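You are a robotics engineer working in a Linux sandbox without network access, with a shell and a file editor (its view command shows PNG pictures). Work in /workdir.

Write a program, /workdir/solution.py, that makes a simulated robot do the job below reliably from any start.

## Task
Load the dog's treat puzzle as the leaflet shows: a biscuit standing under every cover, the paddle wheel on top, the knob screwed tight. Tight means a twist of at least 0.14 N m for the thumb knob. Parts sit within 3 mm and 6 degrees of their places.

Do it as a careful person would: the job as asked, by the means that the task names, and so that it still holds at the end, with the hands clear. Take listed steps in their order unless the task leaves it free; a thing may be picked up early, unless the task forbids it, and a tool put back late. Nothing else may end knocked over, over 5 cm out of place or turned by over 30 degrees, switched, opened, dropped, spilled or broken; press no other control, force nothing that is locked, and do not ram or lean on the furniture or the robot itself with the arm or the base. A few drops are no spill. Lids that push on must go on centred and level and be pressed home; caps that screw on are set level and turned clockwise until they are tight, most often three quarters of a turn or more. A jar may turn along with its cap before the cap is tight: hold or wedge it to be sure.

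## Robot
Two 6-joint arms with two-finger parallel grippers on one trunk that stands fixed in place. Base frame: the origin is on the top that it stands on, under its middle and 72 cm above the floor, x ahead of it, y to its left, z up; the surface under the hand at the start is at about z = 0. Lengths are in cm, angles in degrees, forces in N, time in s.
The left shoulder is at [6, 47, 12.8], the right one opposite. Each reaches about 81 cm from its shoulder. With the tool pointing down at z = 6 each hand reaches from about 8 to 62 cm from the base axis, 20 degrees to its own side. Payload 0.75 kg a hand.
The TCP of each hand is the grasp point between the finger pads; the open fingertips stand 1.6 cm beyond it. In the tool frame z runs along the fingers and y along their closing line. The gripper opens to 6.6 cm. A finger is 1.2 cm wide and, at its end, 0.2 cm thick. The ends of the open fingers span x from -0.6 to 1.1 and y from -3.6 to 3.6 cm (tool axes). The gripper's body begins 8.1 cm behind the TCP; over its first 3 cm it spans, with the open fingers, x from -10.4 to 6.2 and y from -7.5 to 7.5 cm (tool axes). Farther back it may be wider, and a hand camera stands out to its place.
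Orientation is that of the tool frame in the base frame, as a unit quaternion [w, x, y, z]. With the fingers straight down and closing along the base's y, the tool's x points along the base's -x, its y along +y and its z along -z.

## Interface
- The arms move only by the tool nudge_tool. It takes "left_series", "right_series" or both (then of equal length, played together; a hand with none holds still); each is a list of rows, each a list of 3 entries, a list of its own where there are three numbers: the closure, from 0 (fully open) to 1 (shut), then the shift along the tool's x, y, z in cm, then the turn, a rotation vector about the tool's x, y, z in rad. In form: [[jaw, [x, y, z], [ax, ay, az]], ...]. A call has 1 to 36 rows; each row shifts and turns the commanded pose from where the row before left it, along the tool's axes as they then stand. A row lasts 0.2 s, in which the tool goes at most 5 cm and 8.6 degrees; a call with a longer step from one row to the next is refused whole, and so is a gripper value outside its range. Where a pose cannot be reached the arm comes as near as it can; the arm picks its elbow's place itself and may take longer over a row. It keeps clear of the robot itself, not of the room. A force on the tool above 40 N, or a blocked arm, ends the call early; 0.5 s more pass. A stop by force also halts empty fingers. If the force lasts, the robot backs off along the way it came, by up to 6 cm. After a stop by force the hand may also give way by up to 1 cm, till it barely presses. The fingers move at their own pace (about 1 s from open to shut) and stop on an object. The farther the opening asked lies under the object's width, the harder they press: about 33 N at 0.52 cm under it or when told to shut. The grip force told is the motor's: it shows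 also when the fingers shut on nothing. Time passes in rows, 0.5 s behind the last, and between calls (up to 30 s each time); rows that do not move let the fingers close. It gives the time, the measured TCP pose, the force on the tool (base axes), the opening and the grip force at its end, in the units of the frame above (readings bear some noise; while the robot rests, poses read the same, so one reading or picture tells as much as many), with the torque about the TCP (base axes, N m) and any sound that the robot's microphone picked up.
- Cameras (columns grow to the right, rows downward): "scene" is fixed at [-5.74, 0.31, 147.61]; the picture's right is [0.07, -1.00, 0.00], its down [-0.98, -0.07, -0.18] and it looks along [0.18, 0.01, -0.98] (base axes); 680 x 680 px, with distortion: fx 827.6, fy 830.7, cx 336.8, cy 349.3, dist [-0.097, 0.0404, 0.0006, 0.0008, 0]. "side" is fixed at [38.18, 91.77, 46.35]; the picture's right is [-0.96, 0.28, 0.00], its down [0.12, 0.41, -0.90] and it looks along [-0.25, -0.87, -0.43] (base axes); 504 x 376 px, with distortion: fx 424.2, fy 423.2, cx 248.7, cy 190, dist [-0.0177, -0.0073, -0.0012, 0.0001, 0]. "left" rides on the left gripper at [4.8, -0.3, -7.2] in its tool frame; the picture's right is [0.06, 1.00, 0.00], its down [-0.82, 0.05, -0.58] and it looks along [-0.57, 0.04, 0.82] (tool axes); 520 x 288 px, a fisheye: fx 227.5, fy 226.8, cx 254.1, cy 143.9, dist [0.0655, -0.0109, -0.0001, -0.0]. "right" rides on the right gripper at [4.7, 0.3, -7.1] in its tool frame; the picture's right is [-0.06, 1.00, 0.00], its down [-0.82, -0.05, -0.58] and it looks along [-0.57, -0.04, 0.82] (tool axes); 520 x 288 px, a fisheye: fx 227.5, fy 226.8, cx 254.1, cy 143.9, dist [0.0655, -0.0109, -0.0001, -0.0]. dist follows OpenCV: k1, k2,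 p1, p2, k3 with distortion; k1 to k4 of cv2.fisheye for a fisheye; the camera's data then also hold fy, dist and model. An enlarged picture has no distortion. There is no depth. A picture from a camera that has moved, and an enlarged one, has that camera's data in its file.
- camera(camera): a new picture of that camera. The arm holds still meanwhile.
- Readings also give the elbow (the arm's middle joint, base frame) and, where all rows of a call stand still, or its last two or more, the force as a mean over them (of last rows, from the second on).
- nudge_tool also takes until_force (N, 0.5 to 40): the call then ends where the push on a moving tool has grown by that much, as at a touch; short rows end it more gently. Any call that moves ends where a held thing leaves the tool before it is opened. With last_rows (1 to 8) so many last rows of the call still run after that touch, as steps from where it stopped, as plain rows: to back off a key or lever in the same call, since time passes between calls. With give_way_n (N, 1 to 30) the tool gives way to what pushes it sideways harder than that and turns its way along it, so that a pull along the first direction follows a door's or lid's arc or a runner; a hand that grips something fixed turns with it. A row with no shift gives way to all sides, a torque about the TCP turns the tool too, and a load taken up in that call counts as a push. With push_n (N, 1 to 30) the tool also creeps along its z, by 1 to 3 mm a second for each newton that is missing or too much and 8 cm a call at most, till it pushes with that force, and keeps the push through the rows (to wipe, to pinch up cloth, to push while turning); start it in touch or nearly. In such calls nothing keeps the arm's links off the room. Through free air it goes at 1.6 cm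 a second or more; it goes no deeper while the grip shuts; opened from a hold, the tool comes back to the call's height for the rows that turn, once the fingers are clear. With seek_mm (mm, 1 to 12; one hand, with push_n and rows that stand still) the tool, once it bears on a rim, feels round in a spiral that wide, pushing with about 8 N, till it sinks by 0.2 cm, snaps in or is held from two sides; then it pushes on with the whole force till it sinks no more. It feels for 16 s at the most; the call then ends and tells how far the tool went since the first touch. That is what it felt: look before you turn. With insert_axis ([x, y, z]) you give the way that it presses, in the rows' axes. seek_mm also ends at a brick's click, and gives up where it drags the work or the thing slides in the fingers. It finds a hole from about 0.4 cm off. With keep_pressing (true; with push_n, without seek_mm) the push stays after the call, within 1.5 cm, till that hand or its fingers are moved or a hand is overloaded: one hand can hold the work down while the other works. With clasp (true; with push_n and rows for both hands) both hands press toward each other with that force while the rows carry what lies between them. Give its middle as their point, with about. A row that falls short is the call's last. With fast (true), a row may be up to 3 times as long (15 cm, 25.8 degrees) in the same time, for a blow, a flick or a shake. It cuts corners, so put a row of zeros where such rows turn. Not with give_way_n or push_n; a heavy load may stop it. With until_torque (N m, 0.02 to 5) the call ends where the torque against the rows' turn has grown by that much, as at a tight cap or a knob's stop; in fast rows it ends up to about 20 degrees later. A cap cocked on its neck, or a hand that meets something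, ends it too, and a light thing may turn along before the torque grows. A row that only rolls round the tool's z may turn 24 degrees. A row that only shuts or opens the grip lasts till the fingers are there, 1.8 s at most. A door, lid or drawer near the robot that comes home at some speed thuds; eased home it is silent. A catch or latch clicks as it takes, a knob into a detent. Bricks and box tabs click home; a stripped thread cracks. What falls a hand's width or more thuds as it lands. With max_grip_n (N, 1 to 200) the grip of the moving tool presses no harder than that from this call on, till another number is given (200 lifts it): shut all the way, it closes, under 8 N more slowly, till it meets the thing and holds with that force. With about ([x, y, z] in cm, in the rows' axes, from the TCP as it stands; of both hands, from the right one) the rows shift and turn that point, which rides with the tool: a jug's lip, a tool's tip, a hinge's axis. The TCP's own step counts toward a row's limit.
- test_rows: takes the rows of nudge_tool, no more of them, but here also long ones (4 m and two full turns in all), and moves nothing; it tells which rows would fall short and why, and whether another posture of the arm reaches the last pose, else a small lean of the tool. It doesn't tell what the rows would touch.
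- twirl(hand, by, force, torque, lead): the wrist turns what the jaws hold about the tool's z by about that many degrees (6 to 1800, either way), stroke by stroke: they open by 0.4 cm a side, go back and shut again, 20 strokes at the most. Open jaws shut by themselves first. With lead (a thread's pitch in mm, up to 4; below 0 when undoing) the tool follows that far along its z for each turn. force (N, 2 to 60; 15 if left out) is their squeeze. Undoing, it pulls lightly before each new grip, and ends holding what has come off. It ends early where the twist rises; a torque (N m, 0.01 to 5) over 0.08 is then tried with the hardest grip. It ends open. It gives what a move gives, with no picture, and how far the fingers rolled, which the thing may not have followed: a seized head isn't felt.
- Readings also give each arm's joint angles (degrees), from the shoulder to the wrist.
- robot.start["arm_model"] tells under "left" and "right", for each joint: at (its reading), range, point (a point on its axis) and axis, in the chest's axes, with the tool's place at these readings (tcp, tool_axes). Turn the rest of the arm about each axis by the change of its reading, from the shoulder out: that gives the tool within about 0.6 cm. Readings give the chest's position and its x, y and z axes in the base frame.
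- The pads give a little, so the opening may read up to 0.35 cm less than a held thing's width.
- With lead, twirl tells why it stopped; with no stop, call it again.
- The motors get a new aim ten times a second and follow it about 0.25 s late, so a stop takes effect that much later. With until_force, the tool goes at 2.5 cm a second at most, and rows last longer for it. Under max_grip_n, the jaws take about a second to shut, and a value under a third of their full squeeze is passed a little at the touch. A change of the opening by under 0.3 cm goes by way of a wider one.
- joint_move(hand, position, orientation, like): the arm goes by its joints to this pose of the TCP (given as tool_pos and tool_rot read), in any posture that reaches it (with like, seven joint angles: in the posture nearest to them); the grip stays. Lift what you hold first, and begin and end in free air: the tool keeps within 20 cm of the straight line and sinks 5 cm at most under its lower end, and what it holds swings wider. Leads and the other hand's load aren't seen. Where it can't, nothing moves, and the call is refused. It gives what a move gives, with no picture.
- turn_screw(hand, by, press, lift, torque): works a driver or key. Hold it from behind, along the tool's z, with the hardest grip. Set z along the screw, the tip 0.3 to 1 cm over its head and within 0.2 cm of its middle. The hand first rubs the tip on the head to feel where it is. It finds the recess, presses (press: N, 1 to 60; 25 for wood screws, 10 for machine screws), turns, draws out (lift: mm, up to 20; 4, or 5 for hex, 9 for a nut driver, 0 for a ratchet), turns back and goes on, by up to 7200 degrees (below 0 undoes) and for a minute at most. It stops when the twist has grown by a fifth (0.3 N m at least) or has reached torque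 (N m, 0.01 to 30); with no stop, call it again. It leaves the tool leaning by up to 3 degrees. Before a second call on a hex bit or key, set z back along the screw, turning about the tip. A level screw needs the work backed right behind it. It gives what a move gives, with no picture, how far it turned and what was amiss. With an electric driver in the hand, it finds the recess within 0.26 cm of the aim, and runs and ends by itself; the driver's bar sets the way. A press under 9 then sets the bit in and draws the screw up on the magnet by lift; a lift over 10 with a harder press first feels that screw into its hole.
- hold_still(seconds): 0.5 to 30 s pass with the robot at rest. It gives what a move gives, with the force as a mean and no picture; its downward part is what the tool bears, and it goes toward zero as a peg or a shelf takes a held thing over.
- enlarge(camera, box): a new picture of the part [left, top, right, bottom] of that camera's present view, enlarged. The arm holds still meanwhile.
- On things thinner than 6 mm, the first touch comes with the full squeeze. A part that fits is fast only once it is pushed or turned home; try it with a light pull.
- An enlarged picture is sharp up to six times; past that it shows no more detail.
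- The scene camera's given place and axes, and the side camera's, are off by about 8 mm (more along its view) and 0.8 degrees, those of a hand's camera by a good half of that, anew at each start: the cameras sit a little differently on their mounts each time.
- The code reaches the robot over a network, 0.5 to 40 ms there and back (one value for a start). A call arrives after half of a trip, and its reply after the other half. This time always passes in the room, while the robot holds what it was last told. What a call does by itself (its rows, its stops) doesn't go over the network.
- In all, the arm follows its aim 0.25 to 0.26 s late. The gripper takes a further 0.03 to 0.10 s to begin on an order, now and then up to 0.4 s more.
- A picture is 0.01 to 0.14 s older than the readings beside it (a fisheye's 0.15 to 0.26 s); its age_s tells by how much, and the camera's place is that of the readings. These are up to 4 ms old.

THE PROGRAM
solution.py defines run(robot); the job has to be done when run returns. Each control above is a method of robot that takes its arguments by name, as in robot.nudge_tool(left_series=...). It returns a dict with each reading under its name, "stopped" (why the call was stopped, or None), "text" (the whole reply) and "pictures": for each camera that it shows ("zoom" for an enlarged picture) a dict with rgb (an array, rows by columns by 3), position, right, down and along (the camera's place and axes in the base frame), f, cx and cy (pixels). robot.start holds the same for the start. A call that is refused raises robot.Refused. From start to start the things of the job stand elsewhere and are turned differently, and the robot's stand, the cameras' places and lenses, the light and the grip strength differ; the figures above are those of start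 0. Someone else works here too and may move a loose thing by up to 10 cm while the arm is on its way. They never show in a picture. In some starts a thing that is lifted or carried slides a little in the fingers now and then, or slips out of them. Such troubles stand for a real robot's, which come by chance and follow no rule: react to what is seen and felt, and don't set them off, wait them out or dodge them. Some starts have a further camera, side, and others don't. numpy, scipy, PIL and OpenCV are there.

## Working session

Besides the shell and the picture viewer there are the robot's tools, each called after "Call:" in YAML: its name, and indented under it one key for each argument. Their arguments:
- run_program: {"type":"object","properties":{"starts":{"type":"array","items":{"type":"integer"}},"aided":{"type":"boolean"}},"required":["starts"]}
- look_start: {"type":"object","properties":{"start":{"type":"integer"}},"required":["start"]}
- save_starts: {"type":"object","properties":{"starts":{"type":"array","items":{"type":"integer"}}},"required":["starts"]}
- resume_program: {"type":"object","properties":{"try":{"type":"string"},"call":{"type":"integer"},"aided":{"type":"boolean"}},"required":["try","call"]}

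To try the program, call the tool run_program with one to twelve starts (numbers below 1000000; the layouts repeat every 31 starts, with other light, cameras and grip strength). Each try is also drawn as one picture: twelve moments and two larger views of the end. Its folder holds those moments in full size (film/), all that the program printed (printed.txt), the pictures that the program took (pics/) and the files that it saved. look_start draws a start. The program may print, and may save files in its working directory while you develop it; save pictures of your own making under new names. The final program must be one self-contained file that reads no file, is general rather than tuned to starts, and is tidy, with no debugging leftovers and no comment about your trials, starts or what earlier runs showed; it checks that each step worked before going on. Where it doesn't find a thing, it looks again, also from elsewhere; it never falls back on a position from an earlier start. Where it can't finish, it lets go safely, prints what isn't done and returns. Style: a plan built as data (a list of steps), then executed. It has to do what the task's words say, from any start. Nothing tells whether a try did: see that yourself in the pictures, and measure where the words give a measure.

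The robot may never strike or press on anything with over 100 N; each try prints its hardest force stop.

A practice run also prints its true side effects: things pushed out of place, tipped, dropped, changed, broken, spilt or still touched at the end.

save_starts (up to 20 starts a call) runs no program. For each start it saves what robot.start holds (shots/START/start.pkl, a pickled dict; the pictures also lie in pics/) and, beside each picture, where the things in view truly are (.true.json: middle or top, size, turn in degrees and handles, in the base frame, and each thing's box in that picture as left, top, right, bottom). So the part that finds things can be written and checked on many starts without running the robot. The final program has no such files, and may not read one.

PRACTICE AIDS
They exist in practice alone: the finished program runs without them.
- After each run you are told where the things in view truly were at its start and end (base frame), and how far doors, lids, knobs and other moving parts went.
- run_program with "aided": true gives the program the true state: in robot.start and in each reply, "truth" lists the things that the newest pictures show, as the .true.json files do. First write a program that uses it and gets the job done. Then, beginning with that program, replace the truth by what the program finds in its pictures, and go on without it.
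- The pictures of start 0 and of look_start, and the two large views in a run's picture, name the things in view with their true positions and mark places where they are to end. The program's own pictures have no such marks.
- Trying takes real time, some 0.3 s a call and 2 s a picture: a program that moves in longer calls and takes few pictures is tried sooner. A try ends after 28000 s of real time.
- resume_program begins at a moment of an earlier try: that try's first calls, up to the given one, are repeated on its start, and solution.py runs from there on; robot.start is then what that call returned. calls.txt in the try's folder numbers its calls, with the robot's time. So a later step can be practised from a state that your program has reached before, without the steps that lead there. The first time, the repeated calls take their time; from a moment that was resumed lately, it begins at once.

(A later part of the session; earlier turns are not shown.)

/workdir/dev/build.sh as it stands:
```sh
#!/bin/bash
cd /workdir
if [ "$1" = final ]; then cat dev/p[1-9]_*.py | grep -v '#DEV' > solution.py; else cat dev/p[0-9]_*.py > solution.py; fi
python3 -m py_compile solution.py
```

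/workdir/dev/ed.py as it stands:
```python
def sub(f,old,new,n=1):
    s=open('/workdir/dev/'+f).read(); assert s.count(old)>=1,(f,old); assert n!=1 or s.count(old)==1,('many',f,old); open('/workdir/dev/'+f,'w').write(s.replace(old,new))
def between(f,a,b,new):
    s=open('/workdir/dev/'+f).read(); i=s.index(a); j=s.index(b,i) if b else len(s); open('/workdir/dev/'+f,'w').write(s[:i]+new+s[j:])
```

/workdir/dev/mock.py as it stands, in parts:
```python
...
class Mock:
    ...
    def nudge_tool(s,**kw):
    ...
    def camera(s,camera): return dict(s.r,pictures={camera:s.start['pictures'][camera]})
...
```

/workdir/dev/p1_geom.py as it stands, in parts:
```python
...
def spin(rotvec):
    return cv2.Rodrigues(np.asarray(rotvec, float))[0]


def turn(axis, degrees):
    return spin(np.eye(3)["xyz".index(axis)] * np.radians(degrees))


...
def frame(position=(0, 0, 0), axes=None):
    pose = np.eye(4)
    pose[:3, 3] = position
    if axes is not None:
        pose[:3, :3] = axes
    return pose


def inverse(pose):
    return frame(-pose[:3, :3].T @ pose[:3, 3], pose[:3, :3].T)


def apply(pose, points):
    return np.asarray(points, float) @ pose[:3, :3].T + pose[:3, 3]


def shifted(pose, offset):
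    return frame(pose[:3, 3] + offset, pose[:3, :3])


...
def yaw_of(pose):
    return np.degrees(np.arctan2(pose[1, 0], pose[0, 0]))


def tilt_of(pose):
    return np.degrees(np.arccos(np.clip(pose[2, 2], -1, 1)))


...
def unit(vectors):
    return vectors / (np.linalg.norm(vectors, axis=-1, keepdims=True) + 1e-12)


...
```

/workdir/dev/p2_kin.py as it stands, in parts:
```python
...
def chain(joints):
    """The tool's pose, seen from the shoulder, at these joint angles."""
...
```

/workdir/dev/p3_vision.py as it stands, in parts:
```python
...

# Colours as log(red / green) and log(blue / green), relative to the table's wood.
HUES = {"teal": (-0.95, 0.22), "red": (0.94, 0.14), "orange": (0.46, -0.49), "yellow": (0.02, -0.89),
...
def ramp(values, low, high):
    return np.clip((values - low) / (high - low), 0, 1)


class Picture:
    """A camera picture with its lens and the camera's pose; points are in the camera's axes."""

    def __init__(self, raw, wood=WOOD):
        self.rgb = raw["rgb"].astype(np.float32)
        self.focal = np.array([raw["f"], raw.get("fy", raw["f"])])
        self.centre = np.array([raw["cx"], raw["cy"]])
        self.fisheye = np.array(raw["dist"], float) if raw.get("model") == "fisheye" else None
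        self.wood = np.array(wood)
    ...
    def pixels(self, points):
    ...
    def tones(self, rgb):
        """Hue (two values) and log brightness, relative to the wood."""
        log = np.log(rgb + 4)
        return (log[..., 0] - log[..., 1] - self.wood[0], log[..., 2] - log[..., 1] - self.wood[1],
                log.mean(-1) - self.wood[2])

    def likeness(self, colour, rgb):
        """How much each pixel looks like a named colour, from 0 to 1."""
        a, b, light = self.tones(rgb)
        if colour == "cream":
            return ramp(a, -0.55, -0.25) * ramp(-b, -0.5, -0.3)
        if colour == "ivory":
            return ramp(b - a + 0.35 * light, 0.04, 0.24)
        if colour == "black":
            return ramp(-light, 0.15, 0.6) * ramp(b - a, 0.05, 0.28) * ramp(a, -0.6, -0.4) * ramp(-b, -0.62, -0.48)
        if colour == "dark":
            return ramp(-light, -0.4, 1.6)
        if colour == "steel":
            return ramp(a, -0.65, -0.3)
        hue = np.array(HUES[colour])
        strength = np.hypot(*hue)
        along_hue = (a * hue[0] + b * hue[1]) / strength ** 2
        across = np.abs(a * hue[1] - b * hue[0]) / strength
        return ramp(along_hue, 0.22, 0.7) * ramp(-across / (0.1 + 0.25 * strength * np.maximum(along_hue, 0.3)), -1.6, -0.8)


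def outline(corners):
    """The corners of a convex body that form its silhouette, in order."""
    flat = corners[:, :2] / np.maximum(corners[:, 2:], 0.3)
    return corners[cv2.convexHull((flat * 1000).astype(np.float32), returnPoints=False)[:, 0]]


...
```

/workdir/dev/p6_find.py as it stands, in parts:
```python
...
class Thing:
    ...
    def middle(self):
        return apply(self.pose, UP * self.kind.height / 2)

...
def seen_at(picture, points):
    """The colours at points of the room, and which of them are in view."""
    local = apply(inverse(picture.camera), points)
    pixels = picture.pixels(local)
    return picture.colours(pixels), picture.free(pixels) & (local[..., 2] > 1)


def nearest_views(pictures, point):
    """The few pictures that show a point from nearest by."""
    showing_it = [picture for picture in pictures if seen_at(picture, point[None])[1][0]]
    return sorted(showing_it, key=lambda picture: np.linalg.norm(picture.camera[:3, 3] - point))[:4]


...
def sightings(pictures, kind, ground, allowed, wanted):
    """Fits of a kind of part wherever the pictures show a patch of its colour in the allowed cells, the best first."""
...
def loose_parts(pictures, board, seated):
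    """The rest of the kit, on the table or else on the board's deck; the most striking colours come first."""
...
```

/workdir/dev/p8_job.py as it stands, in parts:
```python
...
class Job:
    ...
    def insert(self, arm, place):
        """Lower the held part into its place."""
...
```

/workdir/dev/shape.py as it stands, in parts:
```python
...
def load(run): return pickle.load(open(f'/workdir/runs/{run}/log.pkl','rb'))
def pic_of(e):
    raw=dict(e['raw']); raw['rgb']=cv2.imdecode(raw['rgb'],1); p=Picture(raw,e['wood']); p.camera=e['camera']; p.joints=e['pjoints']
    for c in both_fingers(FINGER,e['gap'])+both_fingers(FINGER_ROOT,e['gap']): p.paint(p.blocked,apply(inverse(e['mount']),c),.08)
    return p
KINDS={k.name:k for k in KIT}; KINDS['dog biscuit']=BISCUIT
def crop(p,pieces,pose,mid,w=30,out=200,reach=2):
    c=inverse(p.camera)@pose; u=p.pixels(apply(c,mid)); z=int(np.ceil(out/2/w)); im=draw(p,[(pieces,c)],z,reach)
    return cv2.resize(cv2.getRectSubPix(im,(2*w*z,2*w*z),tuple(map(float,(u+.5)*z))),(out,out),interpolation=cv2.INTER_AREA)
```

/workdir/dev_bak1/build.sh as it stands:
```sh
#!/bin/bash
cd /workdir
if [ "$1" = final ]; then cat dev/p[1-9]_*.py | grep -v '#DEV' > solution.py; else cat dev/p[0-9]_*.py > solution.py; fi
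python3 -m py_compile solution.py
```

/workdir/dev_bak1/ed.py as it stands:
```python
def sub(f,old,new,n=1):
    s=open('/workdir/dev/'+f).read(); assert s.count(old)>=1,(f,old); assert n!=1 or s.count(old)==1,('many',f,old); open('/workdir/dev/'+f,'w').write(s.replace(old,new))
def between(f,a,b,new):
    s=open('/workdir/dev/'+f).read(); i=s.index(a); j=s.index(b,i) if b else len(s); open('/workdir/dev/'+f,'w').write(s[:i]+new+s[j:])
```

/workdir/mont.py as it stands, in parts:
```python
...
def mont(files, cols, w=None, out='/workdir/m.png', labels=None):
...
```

```bash
cd /workdir/dev; export OMP_NUM_THREADS=1 OPENBLAS_NUM_THREADS=1; for r in 016_start7 016_start6 016_start2 016_start8 016_start10 016_start4; do echo == $r; python3 tl.py $r | grep -E "inserted (round|square|hexa)|TROUBLE" | cut -c1-150; done
```

```text
== 016_start7
394 inserted round cover seen-target [-0.02 -0.04  0.13] tilt 0.3 tool-goal [-0.06  0.03  0.14] grip [ 0.12 -0.03  2.77] t 291
430 inserted hexagonal cover seen-target [0.02 0.04 0.15] tilt 0.3 tool-goal [-0.03  0.09  0.15] grip [ 0.64 -0.02  3.  ] t 321
472 inserted square cover seen-target [ 0.   -0.03  0.06] tilt 0.3 tool-goal [-0.06  0.04  0.08] grip [ 0.58 -0.    2.87] t 356
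514 inserted round cover seen-target [ 0.01 -0.02  0.43] tilt 2.3 tool-goal [0.01 0.14 0.49] grip [ 0.65 -0.05  2.85] t 391
522 TROUBLE the round cover does not sit in its place
646 inserted square cover seen-target [-0.07  0.23  0.12] tilt 1.7 tool-goal [-0.17  0.22  0.12] grip [-0.19 -0.02  2.87] t 483
688 inserted hexagonal cover seen-target [-0.09 -0.08  0.05] tilt 0.2 tool-goal [-0.14 -0.06  0.02] grip [-0.48 -0.    2.79] t 518
696 TROUBLE no loose spinner hub was found
791 TROUBLE no loose spinner hub was found
885 TROUBLE no loose spinner hub was found
984 TROUBLE the spinner hub is no longer where it was
986 TROUBLE the left arm's move was cut short (out of reach)
988 TROUBLE the left arm's move was cut short (out of reach)
990 TROUBLE the left arm's move was cut short (out of reach)
1085 TROUBLE no loose spinner hub was found
== 016_start6
378 inserted hexagonal cover seen-target [-0.04  0.02  0.23] tilt 1.6 tool-goal [-0.03  0.01  0.2 ] grip [ 0.6  -0.02  2.74] t 297
415 inserted round cover seen-target [-0.03 -0.04  0.38] tilt 2.4 tool-goal [-0.05  0.01  0.32] grip [ 0.33 -0.04  2.69] t 328
423 TROUBLE the round cover does not sit in its place
526 inserted square cover seen-target [-0.05  0.17  0.04] tilt 1.8 tool-goal [-0.06 -0.01  0.  ] grip [ 0.17 -0.02  2.79] t 421
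568 inserted square cover seen-target [-0.03  0.03  0.13] tilt 1.6 tool-goal [-0.03  0.01  0.05] grip [0.81 0.   2.68] t 458
604 inserted hexagonal cover seen-target [-0.07  0.46  1.27] tilt 0.7 tool-goal [0.07 0.27 1.2 ] grip [-0.04 -0.02  2.73] t 487
621 inserted hexagonal cover seen-target [0.03 0.12 0.2 ] tilt 0.9 tool-goal [0.17 0.04 0.15] grip [-0.06 -0.02  2.66] t 499
661 inserted round cover seen-target [-0.16  0.34  1.29] tilt 0.8 tool-goal [-0.06  0.18  1.24] grip [-0.2  -0.03  2.81] t 538
676 inserted round cover seen-target [-0.01  0.09  0.19] tilt 0.3 tool-goal [ 0.1  -0.04  0.19] grip [-0.2  -0.03  2.76] t 548
== 016_start2
349 inserted round cover seen-target [-0.01 -0.01  0.14] tilt 0.7 tool-goal [-0.05 -0.02  0.1 ] grip [ 0.37 -0.    2.8 ] t 264
391 inserted hexagonal cover seen-target [0.   0.06 0.17] tilt 0.5 tool-goal [-0.    0.03  0.13] grip [ 0.47 -0.02  2.95] t 298
429 inserted square cover seen-target [0.05 0.06 0.03] tilt 0.6 tool-goal [ 0.01  0.03 -0.02] grip [ 0.4  -0.01  2.93] t 328
461 inserted square cover seen-target [ 0.04 -0.02  0.09] tilt 0.2 tool-goal [ 0.02 -0.01  0.05] grip [ 0.69 -0.    3.05] t 353
495 inserted round cover seen-target [-0.04  0.02  0.16] tilt 0.2 tool-goal [-0.02 -0.03  0.08] grip [-0.32  0.    2.78] t 384
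535 inserted hexagonal cover seen-target [-0.05  0.    0.13] tilt 1.1 tool-goal [-0.03 -0.01  0.12] grip [-0.52  0.01  2.82] t 418
== 016_start8
364 inserted round cover seen-target [-0.02  0.03  0.11] tilt 1.7 tool-goal [-0.07  0.    0.15] grip [0.32 0.09 2.81] t 281
404 inserted hexagonal cover seen-target [0.04 0.14 0.17] tilt 0.7 tool-goal [0.03 0.09 0.17] grip [-0.03  0.09  2.96] t 314
446 inserted square cover seen-target [-0.09  0.01  0.03] tilt 0.9 tool-goal [-0.02  0.05 -0.01] grip [0.64 0.15 2.81] t 350
484 inserted round cover seen-target [-0.04  0.02  0.05] tilt 0.4 tool-goal [-0.01  0.04  0.04] grip [0.96 0.14 2.9 ] t 382
517 inserted hexagonal cover seen-target [-0.03  0.06  0.52] tilt 7.4 tool-goal [ 0.11 -0.09  0.39] grip [1.35 0.01 2.36] t 411
525 TROUBLE no loose square cover was found
614 inserted square cover seen-target [-0.08  0.01  0.11] tilt 0.3 tool-goal [0.07 0.07 0.09] grip [-0.34  0.15  2.86] t 498
== 016_start10
357 inserted round cover seen-target [-0.03  0.01  0.13] tilt 0.7 tool-goal [ 0.05 -0.03  0.14] grip [ 0.3  -0.03  2.88] t 270
393 inserted square cover seen-target [-0.06  0.13  0.11] tilt 1.1 tool-goal [0.03 0.03 0.14] grip [ 0.31 -0.02  2.79] t 300
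425 inserted round cover seen-target [-0.05  0.07  0.07] tilt 1.6 tool-goal [0.06 0.04 0.12] grip [-0.1  -0.    2.93] t 326
455 inserted hexagonal cover seen-target [-0.07 -0.04  0.12] tilt 0.3 tool-goal [0.07 0.03 0.14] grip [-0.09 -0.01  2.89] t 351
489 inserted hexagonal cover seen-target [0.02 0.02 0.12] tilt 0.2 tool-goal [ 0.03 -0.    0.13] grip [-0.4  -0.    3.03] t 381
522 inserted square cover seen-target [ 0.03 -0.01  0.1 ] tilt 0.3 tool-goal [0.06 0.02 0.11] grip [0.06 0.01 2.62] t 414
== 016_start4
248 TROUBLE the left arm's move was cut short (stopped in row 9 (left hand): the held thing left the tool; the commanded pose is now the measured one)
482 inserted round cover seen-target [-0.05  0.02  0.09] tilt 0.4 tool-goal [-0.08  0.04  0.08] grip [ 0.27 -0.02  3.15] t 381
518 inserted hexagonal cover seen-target [-0.    0.07  0.16] tilt 1.5 tool-goal [-0.02  0.03  0.09] grip [ 0.51 -0.02  2.96] t 412
558 inserted square cover seen-target [-0.06  0.37 -0.06] tilt 6.0 tool-goal [-0.05  0.03  0.04] grip [-0.16  0.01  2.88] t 445
600 inserted round cover seen-target [-0.04  0.07  0.15] tilt 0.4 tool-goal [ 0.03 -0.06  0.1 ] grip [-0.   -0.03  2.88] t 482
635 inserted square cover seen-target [-0.1   0.2   0.19] tilt 0.5 tool-goal [-0.01  0.22  0.13] grip [ 0.05 -0.01  3.21] t 516
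669 inserted hexagonal cover seen-target [0.02 0.11 0.04] tilt 0.2 tool-goal [0.03 0.03 0.1 ] grip [-0.42 -0.01  2.74] t 546
1533 TROUBLE the knob does not draw down tight
```

```bash
cd /workdir; cat > solution.py <<'E'
import numpy as np
from scipy.spatial.transform import Rotation
def run(robot):
    def tr(r=None):
        T=robot.camera(camera="right")["truth"]
        return [(t["name"][-5:],{k:v for k,v in t.items() if k in("middle","foot_top_z","tilt","yaw","top")}) for t in T if "knob" in t["name"] or "board" in t["name"]]
    def go(rows,**kw): return robot.nudge_tool(right_series=rows,**kw)
    def roll(jaw,deg,step=6): n=int(abs(deg)/step)+1; return [[jaw,[0,0,0],[0,0,float(np.radians(deg/n))]]]*n
    r=robot.start; w,x,y,z=r["right_tool_rot"]; R=Rotation.from_quat([x,y,z,w]).as_matrix(); d=R.T@[0,0,-1]
    print(r["right_tool_pos"],R.round(2)); print(tr()); print([t for t in robot.camera(camera="right")["truth"] if "knob" in t["name"]])
    r=go([[1,(-d*0.4).tolist(),[0,0,0]]]*6); print("up",r["right_tool_pos"],tr())
    for k in range(8):
        r=go([[1,(d*0.15).tolist(),[0,0,0]]]*2)
        print(k,r["right_tool_pos"],r["right_contact_force"],r["stopped"],tr() if k>2 else "")
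    for k in range(3):
        r=go(roll(1,90)); print("roll",r["right_tool_pos"],r["right_moment"],tr())
    r=go([[0.2,[0,0,0],[0,0,0]]]); print(tr())
E
```

```text
(no output)
```

Call:
resume_program:
  try: "016_start4"
  call: 526
  aided: true

```text
start 4: the program ran to its end; ended at 765 s after 25 calls; force stops 0; side effects: none; picture: runs/018_start4/film.png
truly, at the start (base frame, cm): treat puzzle board middle [35.4, -5.2, 4.2], turned 1.0 degrees; dog biscuit middle [15.9, 35.0, 1.3], turned -123.0 degrees; round cover middle [36.4, -39.3, 1.8], turned 114.0 degrees; dog biscuit middle [9.8, -7.8, 1.3], turned 72.0 degrees; square cover middle [16.1, -24.6, 1.8], turned -141.0 degrees; dog biscuit middle [17.4, 4.8, 1.3], turned 44.0 degrees; hexagonal cover middle [22.0, -49.3, 1.8], turned -123.0 degrees; dog biscuit middle [7.5, 16.0, 1.3], turned -32.0 degrees; round cover middle [24.4, -35.8, 1.8], turned -14.0 degrees; dog biscuit middle [6.2, 9.4, 1.3], turned 6.0 degrees; square cover middle [44.3, -33.2, 1.8], turned -11.0 degrees; dog biscuit middle [26.8, 23.9, 2.0], turned 178.0 degrees; hexagonal cover middle [34.8, -47.1, 1.8], turned 171.0 degrees; spinner hub middle [17.8, -14.4, 2.0], turned 115.0 degrees; paddle wheel middle [41.5, 20.3, 0.8], turned -91.0 degrees; thumb knob middle [13.1, -32.8, 1.0], turned 97.0 degrees
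truly, at the end (base frame, cm): treat puzzle board middle [35.1, -5.7, 4.2], turned 0.0 degrees; dog biscuit middle [26.6, -5.9, 3.3], turned 120.0 degrees; round cover middle [26.7, -5.8, 3.8], turned 144.0 degrees; dog biscuit middle [39.3, -13.0, 3.3], turned 28.0 degrees; square cover middle [30.9, -13.0, 3.8], turned -89.0 degrees; dog biscuit middle [30.9, -13.0, 3.3], turned 30.0 degrees; hexagonal cover middle [39.3, -12.9, 3.8], turned -60.0 degrees; dog biscuit middle [30.8, 1.5, 3.3], turned 52.0 degrees; round cover middle [43.5, -5.7, 3.8], turned 106.0 degrees; dog biscuit middle [43.4, -5.5, 3.3], turned 148.0 degrees; square cover middle [39.1, 1.6, 3.8], turned 90.0 degrees; dog biscuit middle [39.2, 1.7, 3.3], turned 165.0 degrees; hexagonal cover middle [30.9, 1.5, 3.8], turned -118.0 degrees; spinner hub middle [35.1, -5.7, 4.0], turned 99.0 degrees; paddle wheel middle [34.4, -7.7, 6.7], turned 162.0 degrees; thumb knob middle [35.1, -5.7, 9.0], turned 29.0 degrees
[34.94, -5.21, 9.95] [[ 0.92  0.4  -0.01]
 [ 0.4  -0.92  0.03]
 [ 0.   -0.04 -1.  ]]
[('board', {'yaw': 1.0, 'tilt': 0, 'foot_top_z': [0.0, 8.4]}), (' knob', {'yaw': -63.0, 'tilt': 0, 'foot_top_z': [7.5, 9.4]})]
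[{'name': 'thumb knob', 'centre': [35.4, -5.3, 8.5], 'size': [3.7, 3.7, 1.9], 'yaw': -63.0, 'tilt': 0, 'foot_top_z': [7.5, 9.4]}]
up [34.61, -5.63, 10.52] [('board', {'yaw': 0.0, 'tilt': 0, 'foot_top_z': [0.0, 8.4]}), (' knob', {'yaw': -62.0, 'tilt': 0, 'foot_top_z': [8.2, 10.1]})]
0 [34.6, -5.64, 10.51] [-4.6, -8.6, -9.7] None 
1 [34.6, -5.63, 10.51] [0.0, -0.8, -1.4] None 
2 [34.6, -5.63, 10.5] [3.9, 3.7, 4.3] None 
3 [34.6, -5.63, 10.5] [3.8, 4.4, 7.4] None [('board', {'yaw': 0.0, 'tilt': 0, 'foot_top_z': [0.0, 8.4]}), (' knob', {'yaw': -62.0, 'tilt': 0, 'foot_top_z': [8.2, 10.1]})]
4 [34.6, -5.64, 10.5] [2.9, 3.7, 8.5] None [('board', {'yaw': 0.0, 'tilt': 0, 'foot_top_z': [0.0, 8.4]}), (' knob', {'yaw': -62.0, 'tilt': 0, 'foot_top_z': [8.2, 10.1]})]
5 [34.6, -5.64, 10.49] [1.8, 1.0, 11.0] None [('board', {'yaw': 0.0, 'tilt': 0, 'foot_top_z': [0.0, 8.4]}), (' knob', {'yaw': -62.0, 'tilt': 0, 'foot_top_z': [8.2, 10.1]})]
6 [34.6, -5.64, 10.48] [1.1, 1.3, 12.2] None [('board', {'yaw': 0.0, 'tilt': 0, 'foot_top_z': [0.0, 8.4]}), (' knob', {'yaw': -62.0, 'tilt': 0, 'foot_top_z': [8.2, 10.1]})]
7 [34.6, -5.64, 10.48] [0.2, -1.1, 15.2] None [('board', {'yaw': 0.0, 'tilt': 0, 'foot_top_z': [0.0, 8.4]}), (' knob', {'yaw': -62.0, 'tilt': 0, 'foot_top_z': [8.2, 10.1]})]
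roll [34.71, -5.42, 10.41] [-0.31, 0.25, 0.16] [('board', {'yaw': 0.0, 'tilt': 0, 'foot_top_z': [0.0, 8.4]}), (' knob', {'yaw': -151.0, 'tilt': 0, 'foot_top_z': [8.1, 10.1]})]
roll [34.96, -5.48, 10.35] [-0.16, 0.09, 0.16] [('board', {'yaw': 0.0, 'tilt': 0, 'foot_top_z': [0.0, 8.4]}), (' knob', {'yaw': 119.0, 'tilt': 0, 'foot_top_z': [8.1, 10.0]})]
roll [34.87, -5.74, 10.3] [0.08, 0.03, 0.14] [('board', {'yaw': 0.0, 'tilt': 0, 'foot_top_z': [0.0, 8.4]}), (' knob', {'yaw': 29.0, 'tilt': 0, 'foot_top_z': [8.1, 10.0]})]
[('board', {'yaw': 0.0, 'tilt': 0, 'foot_top_z': [0.0, 8.4]}), (' knob', {'yaw': 29.0, 'tilt': 0, 'foot_top_z': [8.1, 10.0]})]
```

```bash
cd /workdir/dev; export OMP_NUM_THREADS=1 OPENBLAS_NUM_THREADS=1; cat shape.py | head -60; cat t_det.py; python3 - <<'E'
from tl import *
L=load('016_start7')
looks=[i for i,e in enumerate(L) if e['tag']=='look' and i<110]
print(looks)
ims=[];lab=[]
for i in looks:
    p=pic_of(L[i]); 
    if p.fisheye is None: continue
    pt=np.array([[47.2,-23.9,3.0]]); rgb,shown=seen_at(p,pt)
    if shown[0]:
        px=p.pixels(apply(inverse(p.camera),pt))[0].astype(int)
        im=cv2.copyMakeBorder(p.rgb.astype(np.uint8),50,50,50,50,cv2.BORDER_CONSTANT)[px[1]:px[1]+100,px[0]:px[0]+100]
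        ims.append(cv2.resize(im,None,fx=3,fy=3,interpolation=cv2.INTER_CUBIC)); lab.append(i)
        print(i,p.camera[:3,3].round(0),rgb.round(0),np.round(p.tones(rgb[0]),2), unit(p.camera[:3,3]-pt[0])[2].round(2))
mont(ims,4,labels=lab)
E
```

```text
from lab import *
def sdist(poly,pts):
    a=poly; b=np.roll(poly,-1,0); d=b-a; L=(d*d).sum(1)+1e-12
    t=np.clip(((pts[:,None]-a)*d).sum(2)/L,0,1); v=pts[:,None]-(a+t[...,None]*d); D=np.linalg.norm(v,axis=2); k=D.argmin(1); r=np.arange(len(pts))
    return D[r,k]*np.sign(v[r,k,0]*d[k,1]-v[r,k,1]*d[k,0])
def shape_fit(make,params,free,obs,rounds=3,reach=(6,4,3),psig=None):
    """make(params,ctx)->pieces ; obs: list of dict(pic,pose,guess,sigma,ctx)"""
    params=dict(params); p0=dict(params)
    for rnd in range(rounds):
        data=[]
        for o in obs:
            pcs=make(params,o.get('ctx')); 
            d=[]
            for pts,px,n,pc in edge_samples(o['pic'],pcs,o['pose']):
                off,cl=find_edges(o['pic'],px,n,pc.colour,reach[min(rnd,len(reach)-1)])
                k=cl>.5
                if k.any():
                    r=o['pic'].rays((px+off[:,None]*n)[k]); d.append(([i for i,q in enumerate(pcs) if q is pc][0],r[:,:2]/r[:,2:],r[:,2]**1.5*o['pic'].focal[0] if o['pic'].fisheye is not None else np.full(k.sum(),o['pic'].focal[0])))
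            data.append(d)
        def res(o,d,pr,pose):
            pcs=make(pr,o.get('ctx')); out=[]
            for i,pts,f in d:
                c=outline(apply(pose,pcs[i].corners)); out.append(sdist(c[:,:2]/np.maximum(c[:,2:],.3),pts)*f)
            return np.concatenate(out) if out else np.zeros(0)
        for it in range(4):
            nf=len(free); H=np.diag([1/(psig or .3)**2]*nf); g=np.array([(p0[k]-params[k])/(psig or .3)**2 for k in free]); back=[]; allr=[]
            for o,d in zip(obs,data):
                r=res(o,d,params,o['pose']); w=1/(1+(r/(1.0 if rnd else 2.5))**2)**2/.7**2; allr.append(r)
                A=np.array([(res(o,d,{**params,k:params[k]+1e-3},o['pose'])-r)/1e-3 for k in free]).T
                B=np.array([(res(o,d,params,twisted(o['pose'],1e-4*e))-r)/1e-4 for e in np.eye(6)]).T
                if o.get('world') is not None:
                    P,gp=o['world'](o['pose'])
                else: P=np.diag(o['sigma']**-2.); gp=P@twist_to(o['pose'],o['guess'])
                BB=np.linalg.inv(B.T@(B*w[:,None])+P); AB=A.T@(B*w[:,None]); gb=gp-B.T@(w*r)
                H+=A.T@(A*w[:,None])-AB@BB@AB.T; g+=-A.T@(w*r)-AB@BB@gb; back.append((BB,AB,gb))
            dp=np.linalg.solve(H,g)
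            for k,v in zip(free,dp): params[k]+=v
            for o,(BB,AB,gb) in zip(obs,back): o['pose']=twisted(o['pose'],BB@(gb-AB.T@dp))
        r=np.concatenate(allr); sd=np.sqrt(np.diag(np.linalg.inv(H)))
        print('round',rnd,'n',len(r),'mad %.2f'%np.median(np.abs(r)),' '.join('%s=%.3f(%.3f)'%(k,params[k],s) for k,s in zip(free,sd)))
    return params
def load(run): return pickle.load(open(f'/workdir/runs/{run}/log.pkl','rb'))
def pic_of(e):
    raw=dict(e['raw']); raw['rgb']=cv2.imdecode(raw['rgb'],1); p=Picture(raw,e['wood']); p.camera=e['camera']; p.joints=e['pjoints']
    for c in both_fingers(FINGER,e['gap'])+both_fingers(FINGER_ROOT,e['gap']): p.paint(p.blocked,apply(inverse(e['mount']),c),.08)
    return p
KINDS={k.name:k for k in KIT}; KINDS['dog biscuit']=BISCUIT
def crop(p,pieces,pose,mid,w=30,out=200,reach=2):
    c=inverse(p.camera)@pose; u=p.pixels(apply(c,mid)); z=int(np.ceil(out/2/w)); im=draw(p,[(pieces,c)],z,reach)
    return cv2.resize(cv2.getRectSubPix(im,(2*w*z,2*w*z),tuple(map(float,(u+.5)*z))),(out,out),interpolation=cv2.INTER_AREA)
from shape import *
import time
for n in map(int,sys.argv[1:]):
    pics,truth,B=pickle.load(open(f'/tmp/sur{n}.pkl','rb')); t0=time.time(); RECORD.clear()
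    for p in pics: p.camera=shifted(p.camera,.2*UP)
    th=loose_parts(pics,B,KIT); out=[]
    for x,e in zip(th,RECORD):
        T=[t for t in truth if KINDS.get(t['name']) is x.kind]; t=min(T,key=lambda t:np.hypot(*(x.middle()-t['centre'])[:2])); d=np.hypot(*(x.middle()-t['centre'])[:2])
        out.append('%s%.2f%s'%(x.kind.name[0],e['fit'][2],'' if d<(3 if x.kind is WHEEL else 1) and abs(tilt_of(x.pose)-t['tilt'])<30 else 'BAD'))
    print(n,len(th),'%.0fs'%(time.time()-t0),*out)
    cv2.imwrite(f'/tmp/bare{n}.png',np.dstack([bare_table(pics)[::-1,::-1]*255]*3).astype(np.uint8))
[2, 5, 8, 10, 12, 14, 16, 18, 20, 22, 24, 27, 29, 31, 33, 35, 37, 39, 41, 43]
12 [18. 13. 33.] [[161. 155. 136.]] [-0.09  0.04  0.2 ] 0.54
20 [20. 11. 29.] [[151. 147. 131.]] [-0.1   0.05  0.15] 0.51
29 [ 30. -34.  32.] [[235. 248. 247.]] [-0.18  0.15  0.67] 0.83
31 [ 18. -13.  32.] [[175. 173. 157.]] [-0.12  0.07  0.31] 0.68
37 [ 34. -12.  27.] [[169. 166. 148.]] [-0.11  0.05  0.26] 0.8
41 [ 31. -25.  26.] [[159. 155. 139.]] [-0.1   0.05  0.2 ] 0.81
43 [ 30. -32.  30.] [[145. 143. 129.]] [-0.12  0.06  0.12] 0.82
```

View /workdir/m.png

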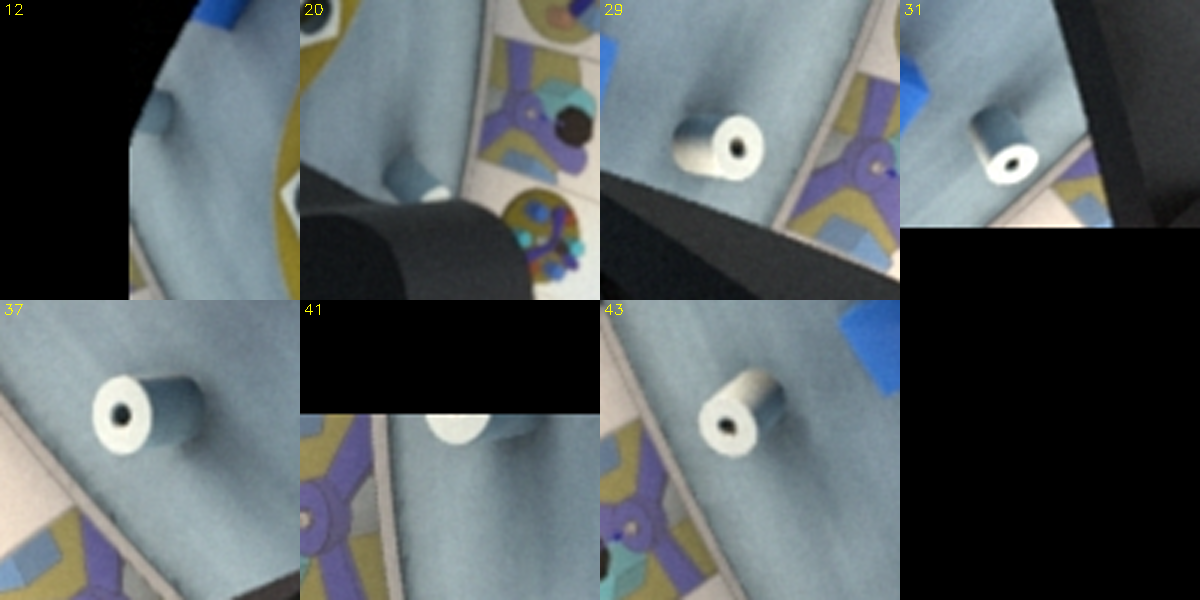

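```bash
cd /workdir/dev; export OMP_NUM_THREADS=1 OPENBLAS_NUM_THREADS=1; cat lab.py | head -30; cat > mk_sur.py <<'E'
"""turn the first survey of run logs into /tmp/S_<run>.pkl"""
from shape import *
import glob,os
for run in sys.argv[1:]:
    L=load(run); c=[i for i,e in enumerate(L) if e['tag']=='calibrated']
    if not c: print(run,'none'); continue
    c=c[0]; looks=[e for e in L[:c] if e['tag']=='look' and e['raw'].get('model')=='fisheye'][-18:]
    pics=[]
    for e in looks:
        later=[f for f in L[c:] if f['tag']=='look' and f['side']==e['side']]
        if not later: break
        f=later[0]; p=pic_of(e); p.wood=f['wood']; er=f['errors']
        # shoulder from the logged tool pose
        fl=frame(er[9:12],spin(np.radians([er[12],er[13],0]))); base=f['tool']@inverse(chain(f['joints']+er[:6])@fl)
        p.camera=base@chain(e['pjoints']+er[:6])@fl@e['mount']; p.rgb=p.rgb.astype(np.uint8); pics.append(p)
    else:
        truth={}
        for e in looks:
            for t in e['truth'] or []: truth[(t['name'],round(t['centre'][0]),round(t['centre'][1]))]=t
        pickle.dump((pics,list(truth.values()),L[c]['board']),open(f'/workdir/dev/sur/{run}.pkl','wb')); print(run,len(pics),len(truth))
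E
mkdir -p sur; cp /tmp/sur*.pkl sur/ 2>/dev/null; python3 mk_sur.py 015_start0 015_start1 015_start5 015_start9 016_start2 016_start4 016_start6 016_start7 016_start8 016_start10; ls sur
cat > t_det.py <<'E'
from shape import *
import time,glob,os
for f in sorted(sum((glob.glob(f'/workdir/dev/sur/*{a}*.pkl') for a in sys.argv[1:] or ['']),[])):
    pics,truth,B=pickle.load(open(f,'rb')); t0=time.time(); RECORD.clear()
    for p in pics:
        p.rgb=p.rgb.astype(np.float32)
        if os.path.basename(f).startswith('sur'): p.camera=shifted(p.camera,.2*UP)
    th=loose_parts(pics,B,[]); out=[]
    for x,e in zip(th,RECORD):
        T=[t for t in truth if KINDS.get(t['name']) is x.kind]; t=min(T,key=lambda t:np.hypot(*(x.middle()-t['centre'])[:2])); d=np.hypot(*(x.middle()-t['centre'])[:2])
        out.append('%s%.2f%s'%(x.kind.name[:2],e['fit'][2],'' if d<(3 if x.kind is WHEEL else 1) and abs(tilt_of(x.pose)-t['tilt'])<30 else 'BAD'))
    print(os.path.basename(f)[:-4],len(th),'%.0fs'%(time.time()-t0),*out)
E
bash build.sh; time python3 t_det.py
```

```text
import sys,glob,pickle,os
sys.path.insert(0,'/workdir'); sys.path.insert(0,'/workdir/dev')
for f in sorted(glob.glob('/workdir/dev/p[0-9]_*.py')): exec(compile(open(f).read(),f,'exec'))
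from mont import mont
np.set_printoptions(precision=3,suppress=True,linewidth=200)
def campose(raw):
    return frame(raw['position'],Rotation.from_matrix(np.array([raw['right'],raw['down'],raw['along']]).T).as_matrix())
def toolpose(r,side):
    q=r[side+'_tool_rot']; return frame(r[side+'_tool_pos'],Rotation.from_quat([*q[1:],q[0]]).as_matrix())
def draw(pic,items,zoom=1,reach=3):
    im=cv2.resize(pic.rgb[...,::-1].astype(np.uint8),None,fx=zoom,fy=zoom,interpolation=cv2.INTER_CUBIC)
    for pieces,pose in items:
        for pts,px,n,piece in edge_samples(pic,pieces,pose):
            off,cl=find_edges(pic,px,n,piece.colour,reach) if reach else (px[:,0]*0,px[:,0]*0+1)
            for p,o,c in zip(px,off,cl):
                cv2.circle(im,tuple(np.rint(((p+.5)*zoom-.5)*16).astype(int)),10,(0,255,0) if abs(o)<1.2 and c>.3 else (0,0,255),-1,cv2.LINE_AA,4)
    return im
015_start0 18 16
015_start1 18 16
015_start5 18 16
015_start9 18 16
016_start2 18 16
016_start4 18 16
016_start6 18 16
016_start7 18 16
016_start8 18 16
016_start10 18 16
015_start0.pkl
015_start1.pkl
015_start5.pkl
015_start9.pkl
016_start10.pkl
016_start2.pkl
016_start4.pkl
016_start6.pkl
016_start7.pkl
016_start8.pkl
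sur0.pkl
sur14.pkl
sur16.pkl
sur17.pkl
sur19.pkl
sur2.pkl
sur5.pkl
sur7.pkl
015_start0 15 11s pa0.93 ro1.00 ro0.99 sq0.90 sq0.89 he0.98 he0.94 th1.00 sp0.88 bi0.99 bi0.99 bi0.94 bi0.89 bi0.85 bi0.84
015_start1 15 10s pa0.87 ro1.00 ro0.97 sq0.90 sq0.80 he1.00 he0.95 th1.00 sp0.92 bi0.96 bi0.95 bi0.94 bi0.92 bi0.89 bi0.84
015_start5 15 9s pa0.82 ro1.00 ro1.00 sq0.85 sq0.82 he0.91 he0.86 th1.00 sp0.98 bi0.91 bi0.90 bi0.85 bi0.83 bi0.80 bi0.77
015_start9 15 10s pa0.92 ro1.00 ro0.92 sq0.82 sq0.80 he0.94 he0.89 th1.00 sp0.90 bi0.98 bi0.94 bi0.92 bi0.91 bi0.88 bi0.86
016_start10 15 10s pa0.95 ro0.99 ro0.97 sq0.90 sq0.78 he0.95 he0.95 th1.00 sp0.81 bi0.99 bi0.95 bi0.93 bi0.92 bi0.91 bi0.90
016_start2 15 10s pa0.96 ro1.00 ro0.99 sq0.91 sq0.84 he0.97 he0.91 th0.85 sp0.96 bi0.98 bi0.97 bi0.91 bi0.88 bi0.88 bi0.81
016_start4 15 10s pa0.94 ro1.00 ro0.97 sq0.98 sq0.92 he0.96 he0.93 th0.99 sp0.93 bi1.00 bi0.96 bi0.96 bi0.93 bi0.90 bi0.77
016_start6 15 10s pa0.93 ro0.96 ro0.96 sq0.94 sq0.83 he1.00 he0.84 th1.00 sp0.94 bi1.00 bi0.91 bi0.90 bi0.85 bi0.79 bi0.78
016_start7 14 13s pa0.89 ro1.00 ro0.99 sq0.97BAD sq0.87 he0.98 he0.94 th1.00 bi0.95 bi0.93 bi0.88 bi0.88 bi0.72 bi0.70
016_start8 14 11s pa0.94 ro0.89 ro0.85 sq0.60 he0.95 he0.93 th0.89 sp0.87 bi0.93 bi0.91 bi0.89 bi0.88 bi0.83 bi0.77
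sur0 15 10s pa0.93 ro0.96 ro0.95 sq0.96 sq0.90 he0.96 he0.96 th0.86 sp0.89 bi0.98 bi0.96 bi0.92 bi0.88 bi0.87 bi0.85
sur14 15 10s pa0.95 ro1.00 ro0.99 sq0.94 sq0.77 he0.98 he0.96 th1.00 sp0.97 bi0.98 bi0.91 bi0.90 bi0.89 bi0.84 bi0.76
sur16 15 10s pa0.93 ro1.00 ro0.97 sq0.91 sq0.90 he0.93 he0.91 th0.98 sp0.87 bi1.00 bi1.00 bi0.91 bi0.87 bi0.85 bi0.84
sur17 15 11s pa0.95 ro1.00 ro0.88 sq0.93 sq0.91 he0.93 he0.92 th0.91 sp0.82 bi0.97 bi0.96 bi0.93 bi0.90 bi0.84 bi0.78
sur19 15 10s pa0.92 ro0.99 ro0.96 sq0.99 sq0.85 he0.99 he0.94 th0.94 sp0.92 bi0.99 bi0.94 bi0.93 bi0.93 bi0.85 bi0.78
sur2 15 10s pa0.96 ro1.00 ro0.99 sq0.93 sq0.84 he0.99 he0.92 th1.00 sp0.98 bi0.97 bi0.96 bi0.90 bi0.90 bi0.89 bi0.89
sur5 15 10s pa0.83 ro1.00 ro0.95 sq0.97 sq0.80 he0.94 he0.77 th1.00 sp0.84 bi0.92 bi0.92 bi0.86 bi0.83 bi0.78 bi0.76
sur7 14 14s pa0.90 ro1.00 ro0.99 sq0.94BAD sq0.88 he0.95 he0.92 th1.00 bi0.97 bi0.92 bi0.90 bi0.85 bi0.73 bi0.72
real	3m7.902s
user	3m5.945s
sys	0m1.881s
```

```bash
cd /workdir/dev; export OMP_NUM_THREADS=1 OPENBLAS_NUM_THREADS=1; cat > v.py <<'E'
from shape import *
ims=[];lab=[]
for run in ('016_start8','016_start7'):
    pics,truth,B=pickle.load(open(f'/workdir/dev/sur/{run}.pkl','rb'))
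    for p in pics: p.rgb=p.rgb.astype(np.float32)
    free=TABLE[...,0]<53
    fits=sightings(pics,COVERS[4],0,free,2); print([(f.pose[:3,3].round(1),round(f.share,2),round(yaw_of(f.pose))) for f in fits])
    for t in truth:
        if t['name']=='square cover':
            c=np.array(t['centre']); print(run,c,t['yaw'])
            vs=nearest_views(pics,c)
            for p in vs[:3 if run[-1]=='8' else 1]:
                pose=frame([c[0],c[1],0],turn('z',t['yaw']))
                ims.append(crop(p,COVERS[4].pieces,pose,UP*1.7,w=35,out=280)); lab.append(run[-1])
                rgb,_=seen_at(p,np.array([c+[0,0,1.7],c,c+[5,0,-1.7]])); print('  ',np.round(np.array(p.tones(rgb)).T,2).tolist(),p.likeness('orange',rgb).round(2))
mont(ims,4,labels=lab)
E
python3 v.py
```

```text
[(array([ 38.9, -39.7,  -0.1]), 0.6, 104)]
016_start8 [ 44.6 -26.8   1.8] -74.0
   [[0.3, -0.01, 0.04], [0.33, -0.05, 0.05], [-0.04, 0.09, 0.11]] [0.05 0.14 0.  ]
   [[0.43, -0.34, -0.13], [0.43, -0.36, -0.13], [0.21, -0.13, -0.02]] [1.   1.   0.27]
   [[0.46, -0.38, -0.19], [0.45, -0.43, -0.3], [0.43, -0.41, -0.23]] [1. 1. 1.]
016_start8 [ 38.  -39.7   1.8] 15.0
   [[0.31, -0.02, 0.07], [0.34, -0.04, 0.02], [-0.04, 0.09, 0.13]] [0.08 0.13 0.  ]
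   [[0.29, -0.01, 0.05], [0.34, -0.07, -0.02], [-0.04, 0.08, 0.03]] [0.05 0.24 0.  ]
   [[0.3, -0.02, 0.08], [0.34, -0.07, 0.02], [-0.04, 0.07, 0.12]] [0.08 0.23 0.  ]
[(array([ 41.7, -44.3,  -0.1]), 0.97, 62), (array([ 38.7, -24.9,   0. ]), 0.87, 13)]
016_start7 [ 40.8 -44.7   1.8] 152.0
   [[0.48, -0.35, -0.42], [0.52, -0.59, -0.57], [0.18, -0.04, -0.09]] [1.   1.   0.02]
016_start7 [ 38.1 -25.4   1.8] -169.0
   [[0.44, -0.42, -0.27], [0.49, -0.66, -0.47], [-0.06, 0.05, 0.03]] [1. 1. 0.]
```

View /workdir/m.png

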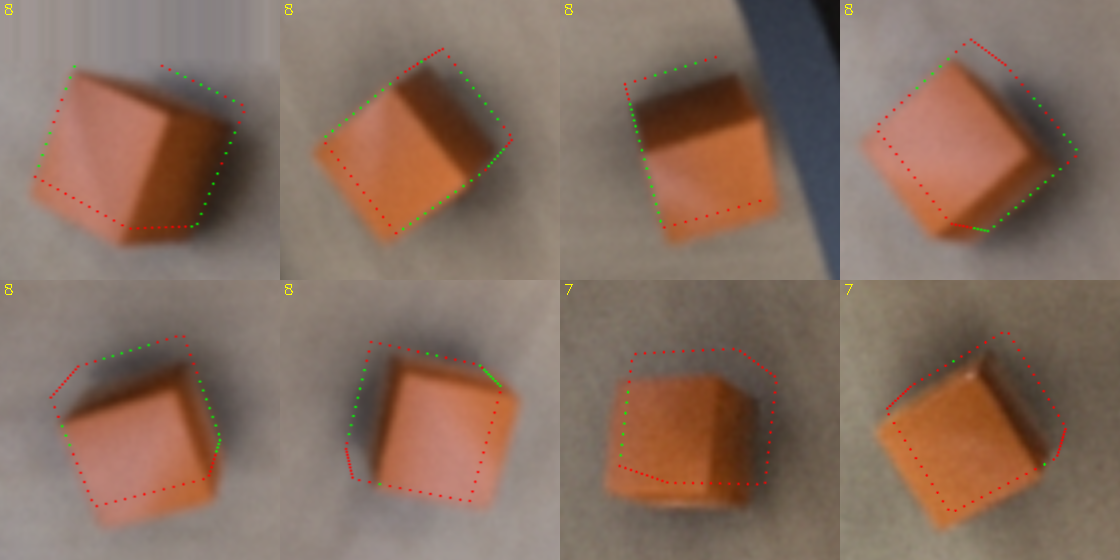

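```bash
cd /workdir/dev; export OMP_NUM_THREADS=1 OPENBLAS_NUM_THREADS=1; cat > /tmp/e1.py <<'E'
import sys; sys.path.insert(0,'/workdir/dev')
from ed import *
between('p3_vision.py','# Colours as log','WOOD =','''# Colours as log(red / green) and log(blue / green), relative to the table's wood; gloss turns orange pink.
HUES = {"teal": [(-0.95, 0.22)], "red": [(0.94, 0.14)], "orange": [(0.46, -0.49), (0.42, -0.1)], "yellow": [(0.02, -0.89)],
        "blue": [(-0.51, 0.72)], "tan": [(0.2, -0.36)], "core": [(0.42, 0.14)]}
''')
sub('p3_vision.py','0.35 * light, 0.04, 0.24)','0.35 * light, 0.04, 0.5)')
between('p3_vision.py','        hue = np.array(HUES','\n\ndef outline','''        return np.max([hue_likeness(a, b, hue) for hue in HUES[colour]], axis=0)
''')
sub('p3_vision.py','''class Picture:''','''def hue_likeness(a, b, hue):
    strength = np.hypot(*hue)
    depth = (a * hue[0] + b * hue[1]) / strength ** 2
    across = np.abs(a * hue[1] - b * hue[0]) / strength
    return ramp(depth, 0.22, 0.7) * ramp(-across / (0.1 + 0.25 * strength * np.maximum(depth, 0.3)), -1.6, -0.8)


class Picture:''')
E
python3 /tmp/e1.py; sed -i 's/(3 if x.kind is WHEEL else 1)/(3 if x.kind is WHEEL else 1.5)/' t_det.py; (python3 t_det.py 015_ 016_start1 016_start2 016_start4 sur0 sur14 > /tmp/o1 & python3 t_det.py start6 start7 start8 sur16 sur17 sur19 sur2 sur5 sur7 > /tmp/o2; wait); cat /tmp/o1 /tmp/o2
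```

```text
015_start0 15 11s pa0.93 ro1.00 ro0.99 sq0.94 sq0.89 he0.98 he0.94 th1.00 sp0.88 bi0.99 bi0.99 bi0.94 bi0.89 bi0.85 bi0.84
015_start1 15 11s pa0.87 ro1.00 ro0.97 sq0.92 sq0.89 he1.00 he0.95 th1.00 sp0.51BAD bi0.96 bi0.95 bi0.94 bi0.92 bi0.89 bi0.84
015_start5 14 14s pa0.82 ro1.00 ro1.00 sq0.90 sq0.89 he0.91 he0.86 th1.00 bi0.91 bi0.90 bi0.85 bi0.83 bi0.80 bi0.77
015_start9 15 11s pa0.92 ro1.00 ro0.92 sq0.84 sq0.82 he0.94 he0.89 th1.00 sp0.90 bi0.98 bi0.94 bi0.92 bi0.91 bi0.88 bi0.86
016_start10 15 11s pa0.95 ro0.99 ro0.97 sq0.93 sq0.85 he0.95 he0.95 th1.00 sp0.81 bi0.99 bi0.95 bi0.93 bi0.92 bi0.91 bi0.90
016_start2 14 14s pa0.96 ro1.00 ro0.99 sq0.94 sq0.91 he0.97 he0.91 th0.85 bi0.98 bi0.97 bi0.91 bi0.88 bi0.88 bi0.81
016_start4 14 14s pa0.94 ro1.00 ro0.97 sq0.99 sq0.94 he0.96 he0.93 th0.99 bi1.00 bi0.96 bi0.96 bi0.93 bi0.90 bi0.77
sur0 15 11s pa0.93 ro0.96 ro0.95 sq0.96 sq0.94 he0.96 he0.96 th0.86 sp0.89 bi0.98 bi0.96 bi0.92 bi0.88 bi0.87 bi0.85
sur14 14 14s pa0.95 ro1.00 ro0.99 sq0.94 sq0.87 he0.98 he0.96 th1.00 bi0.98 bi0.91 bi0.90 bi0.89 bi0.84 bi0.76
016_start6 14 15s pa0.93 ro0.96 ro0.96 sq0.94 sq0.91 he1.00 he0.84 th1.00 bi1.00 bi0.91 bi0.90 bi0.85 bi0.79 bi0.78
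016_start7 15 10s pa0.89 ro1.00 ro0.99 sq0.98 sq0.94 he0.98 he0.94 th1.00 sp0.90 bi0.95 bi0.93 bi0.88 bi0.88 bi0.72 bi0.70
016_start8 15 11s pa0.94 ro0.89 ro0.85 sq0.89 sq0.81 he0.95 he0.93 th0.89 sp0.87 bi0.93 bi0.91 bi0.89 bi0.88 bi0.83 bi0.77
sur16 15 11s pa0.93 ro1.00 ro0.97 sq0.95 sq0.91 he0.93 he0.91 th0.98 sp0.87 bi1.00 bi1.00 bi0.91 bi0.87 bi0.85 bi0.84
sur17 14 14s pa0.95 ro1.00 ro0.88 sq0.93 sq0.93 he0.93 he0.92 th0.91 bi0.97 bi0.96 bi0.93 bi0.90 bi0.84 bi0.78
sur19 15 10s pa0.92 ro0.99 ro0.96 sq1.00 sq0.88 he0.99 he0.94 th0.94 sp0.92 bi0.99 bi0.94 bi0.93 bi0.93 bi0.85 bi0.78
sur2 15 11s pa0.96 ro1.00 ro0.99 sq0.96 sq0.91 he0.99 he0.92 th1.00 sp0.46BAD bi0.97 bi0.96 bi0.90 bi0.90 bi0.89 bi0.89
sur5 14 14s pa0.83 ro1.00 ro0.95 sq0.97 sq0.86 he0.94 he0.77 th1.00 bi0.92 bi0.92 bi0.86 bi0.83 bi0.78 bi0.76
sur7 15 11s pa0.90 ro1.00 ro0.99 sq0.96 sq0.92 he0.95 he0.92 th1.00 sp0.90 bi0.97 bi0.92 bi0.90 bi0.85 bi0.73 bi0.72
```

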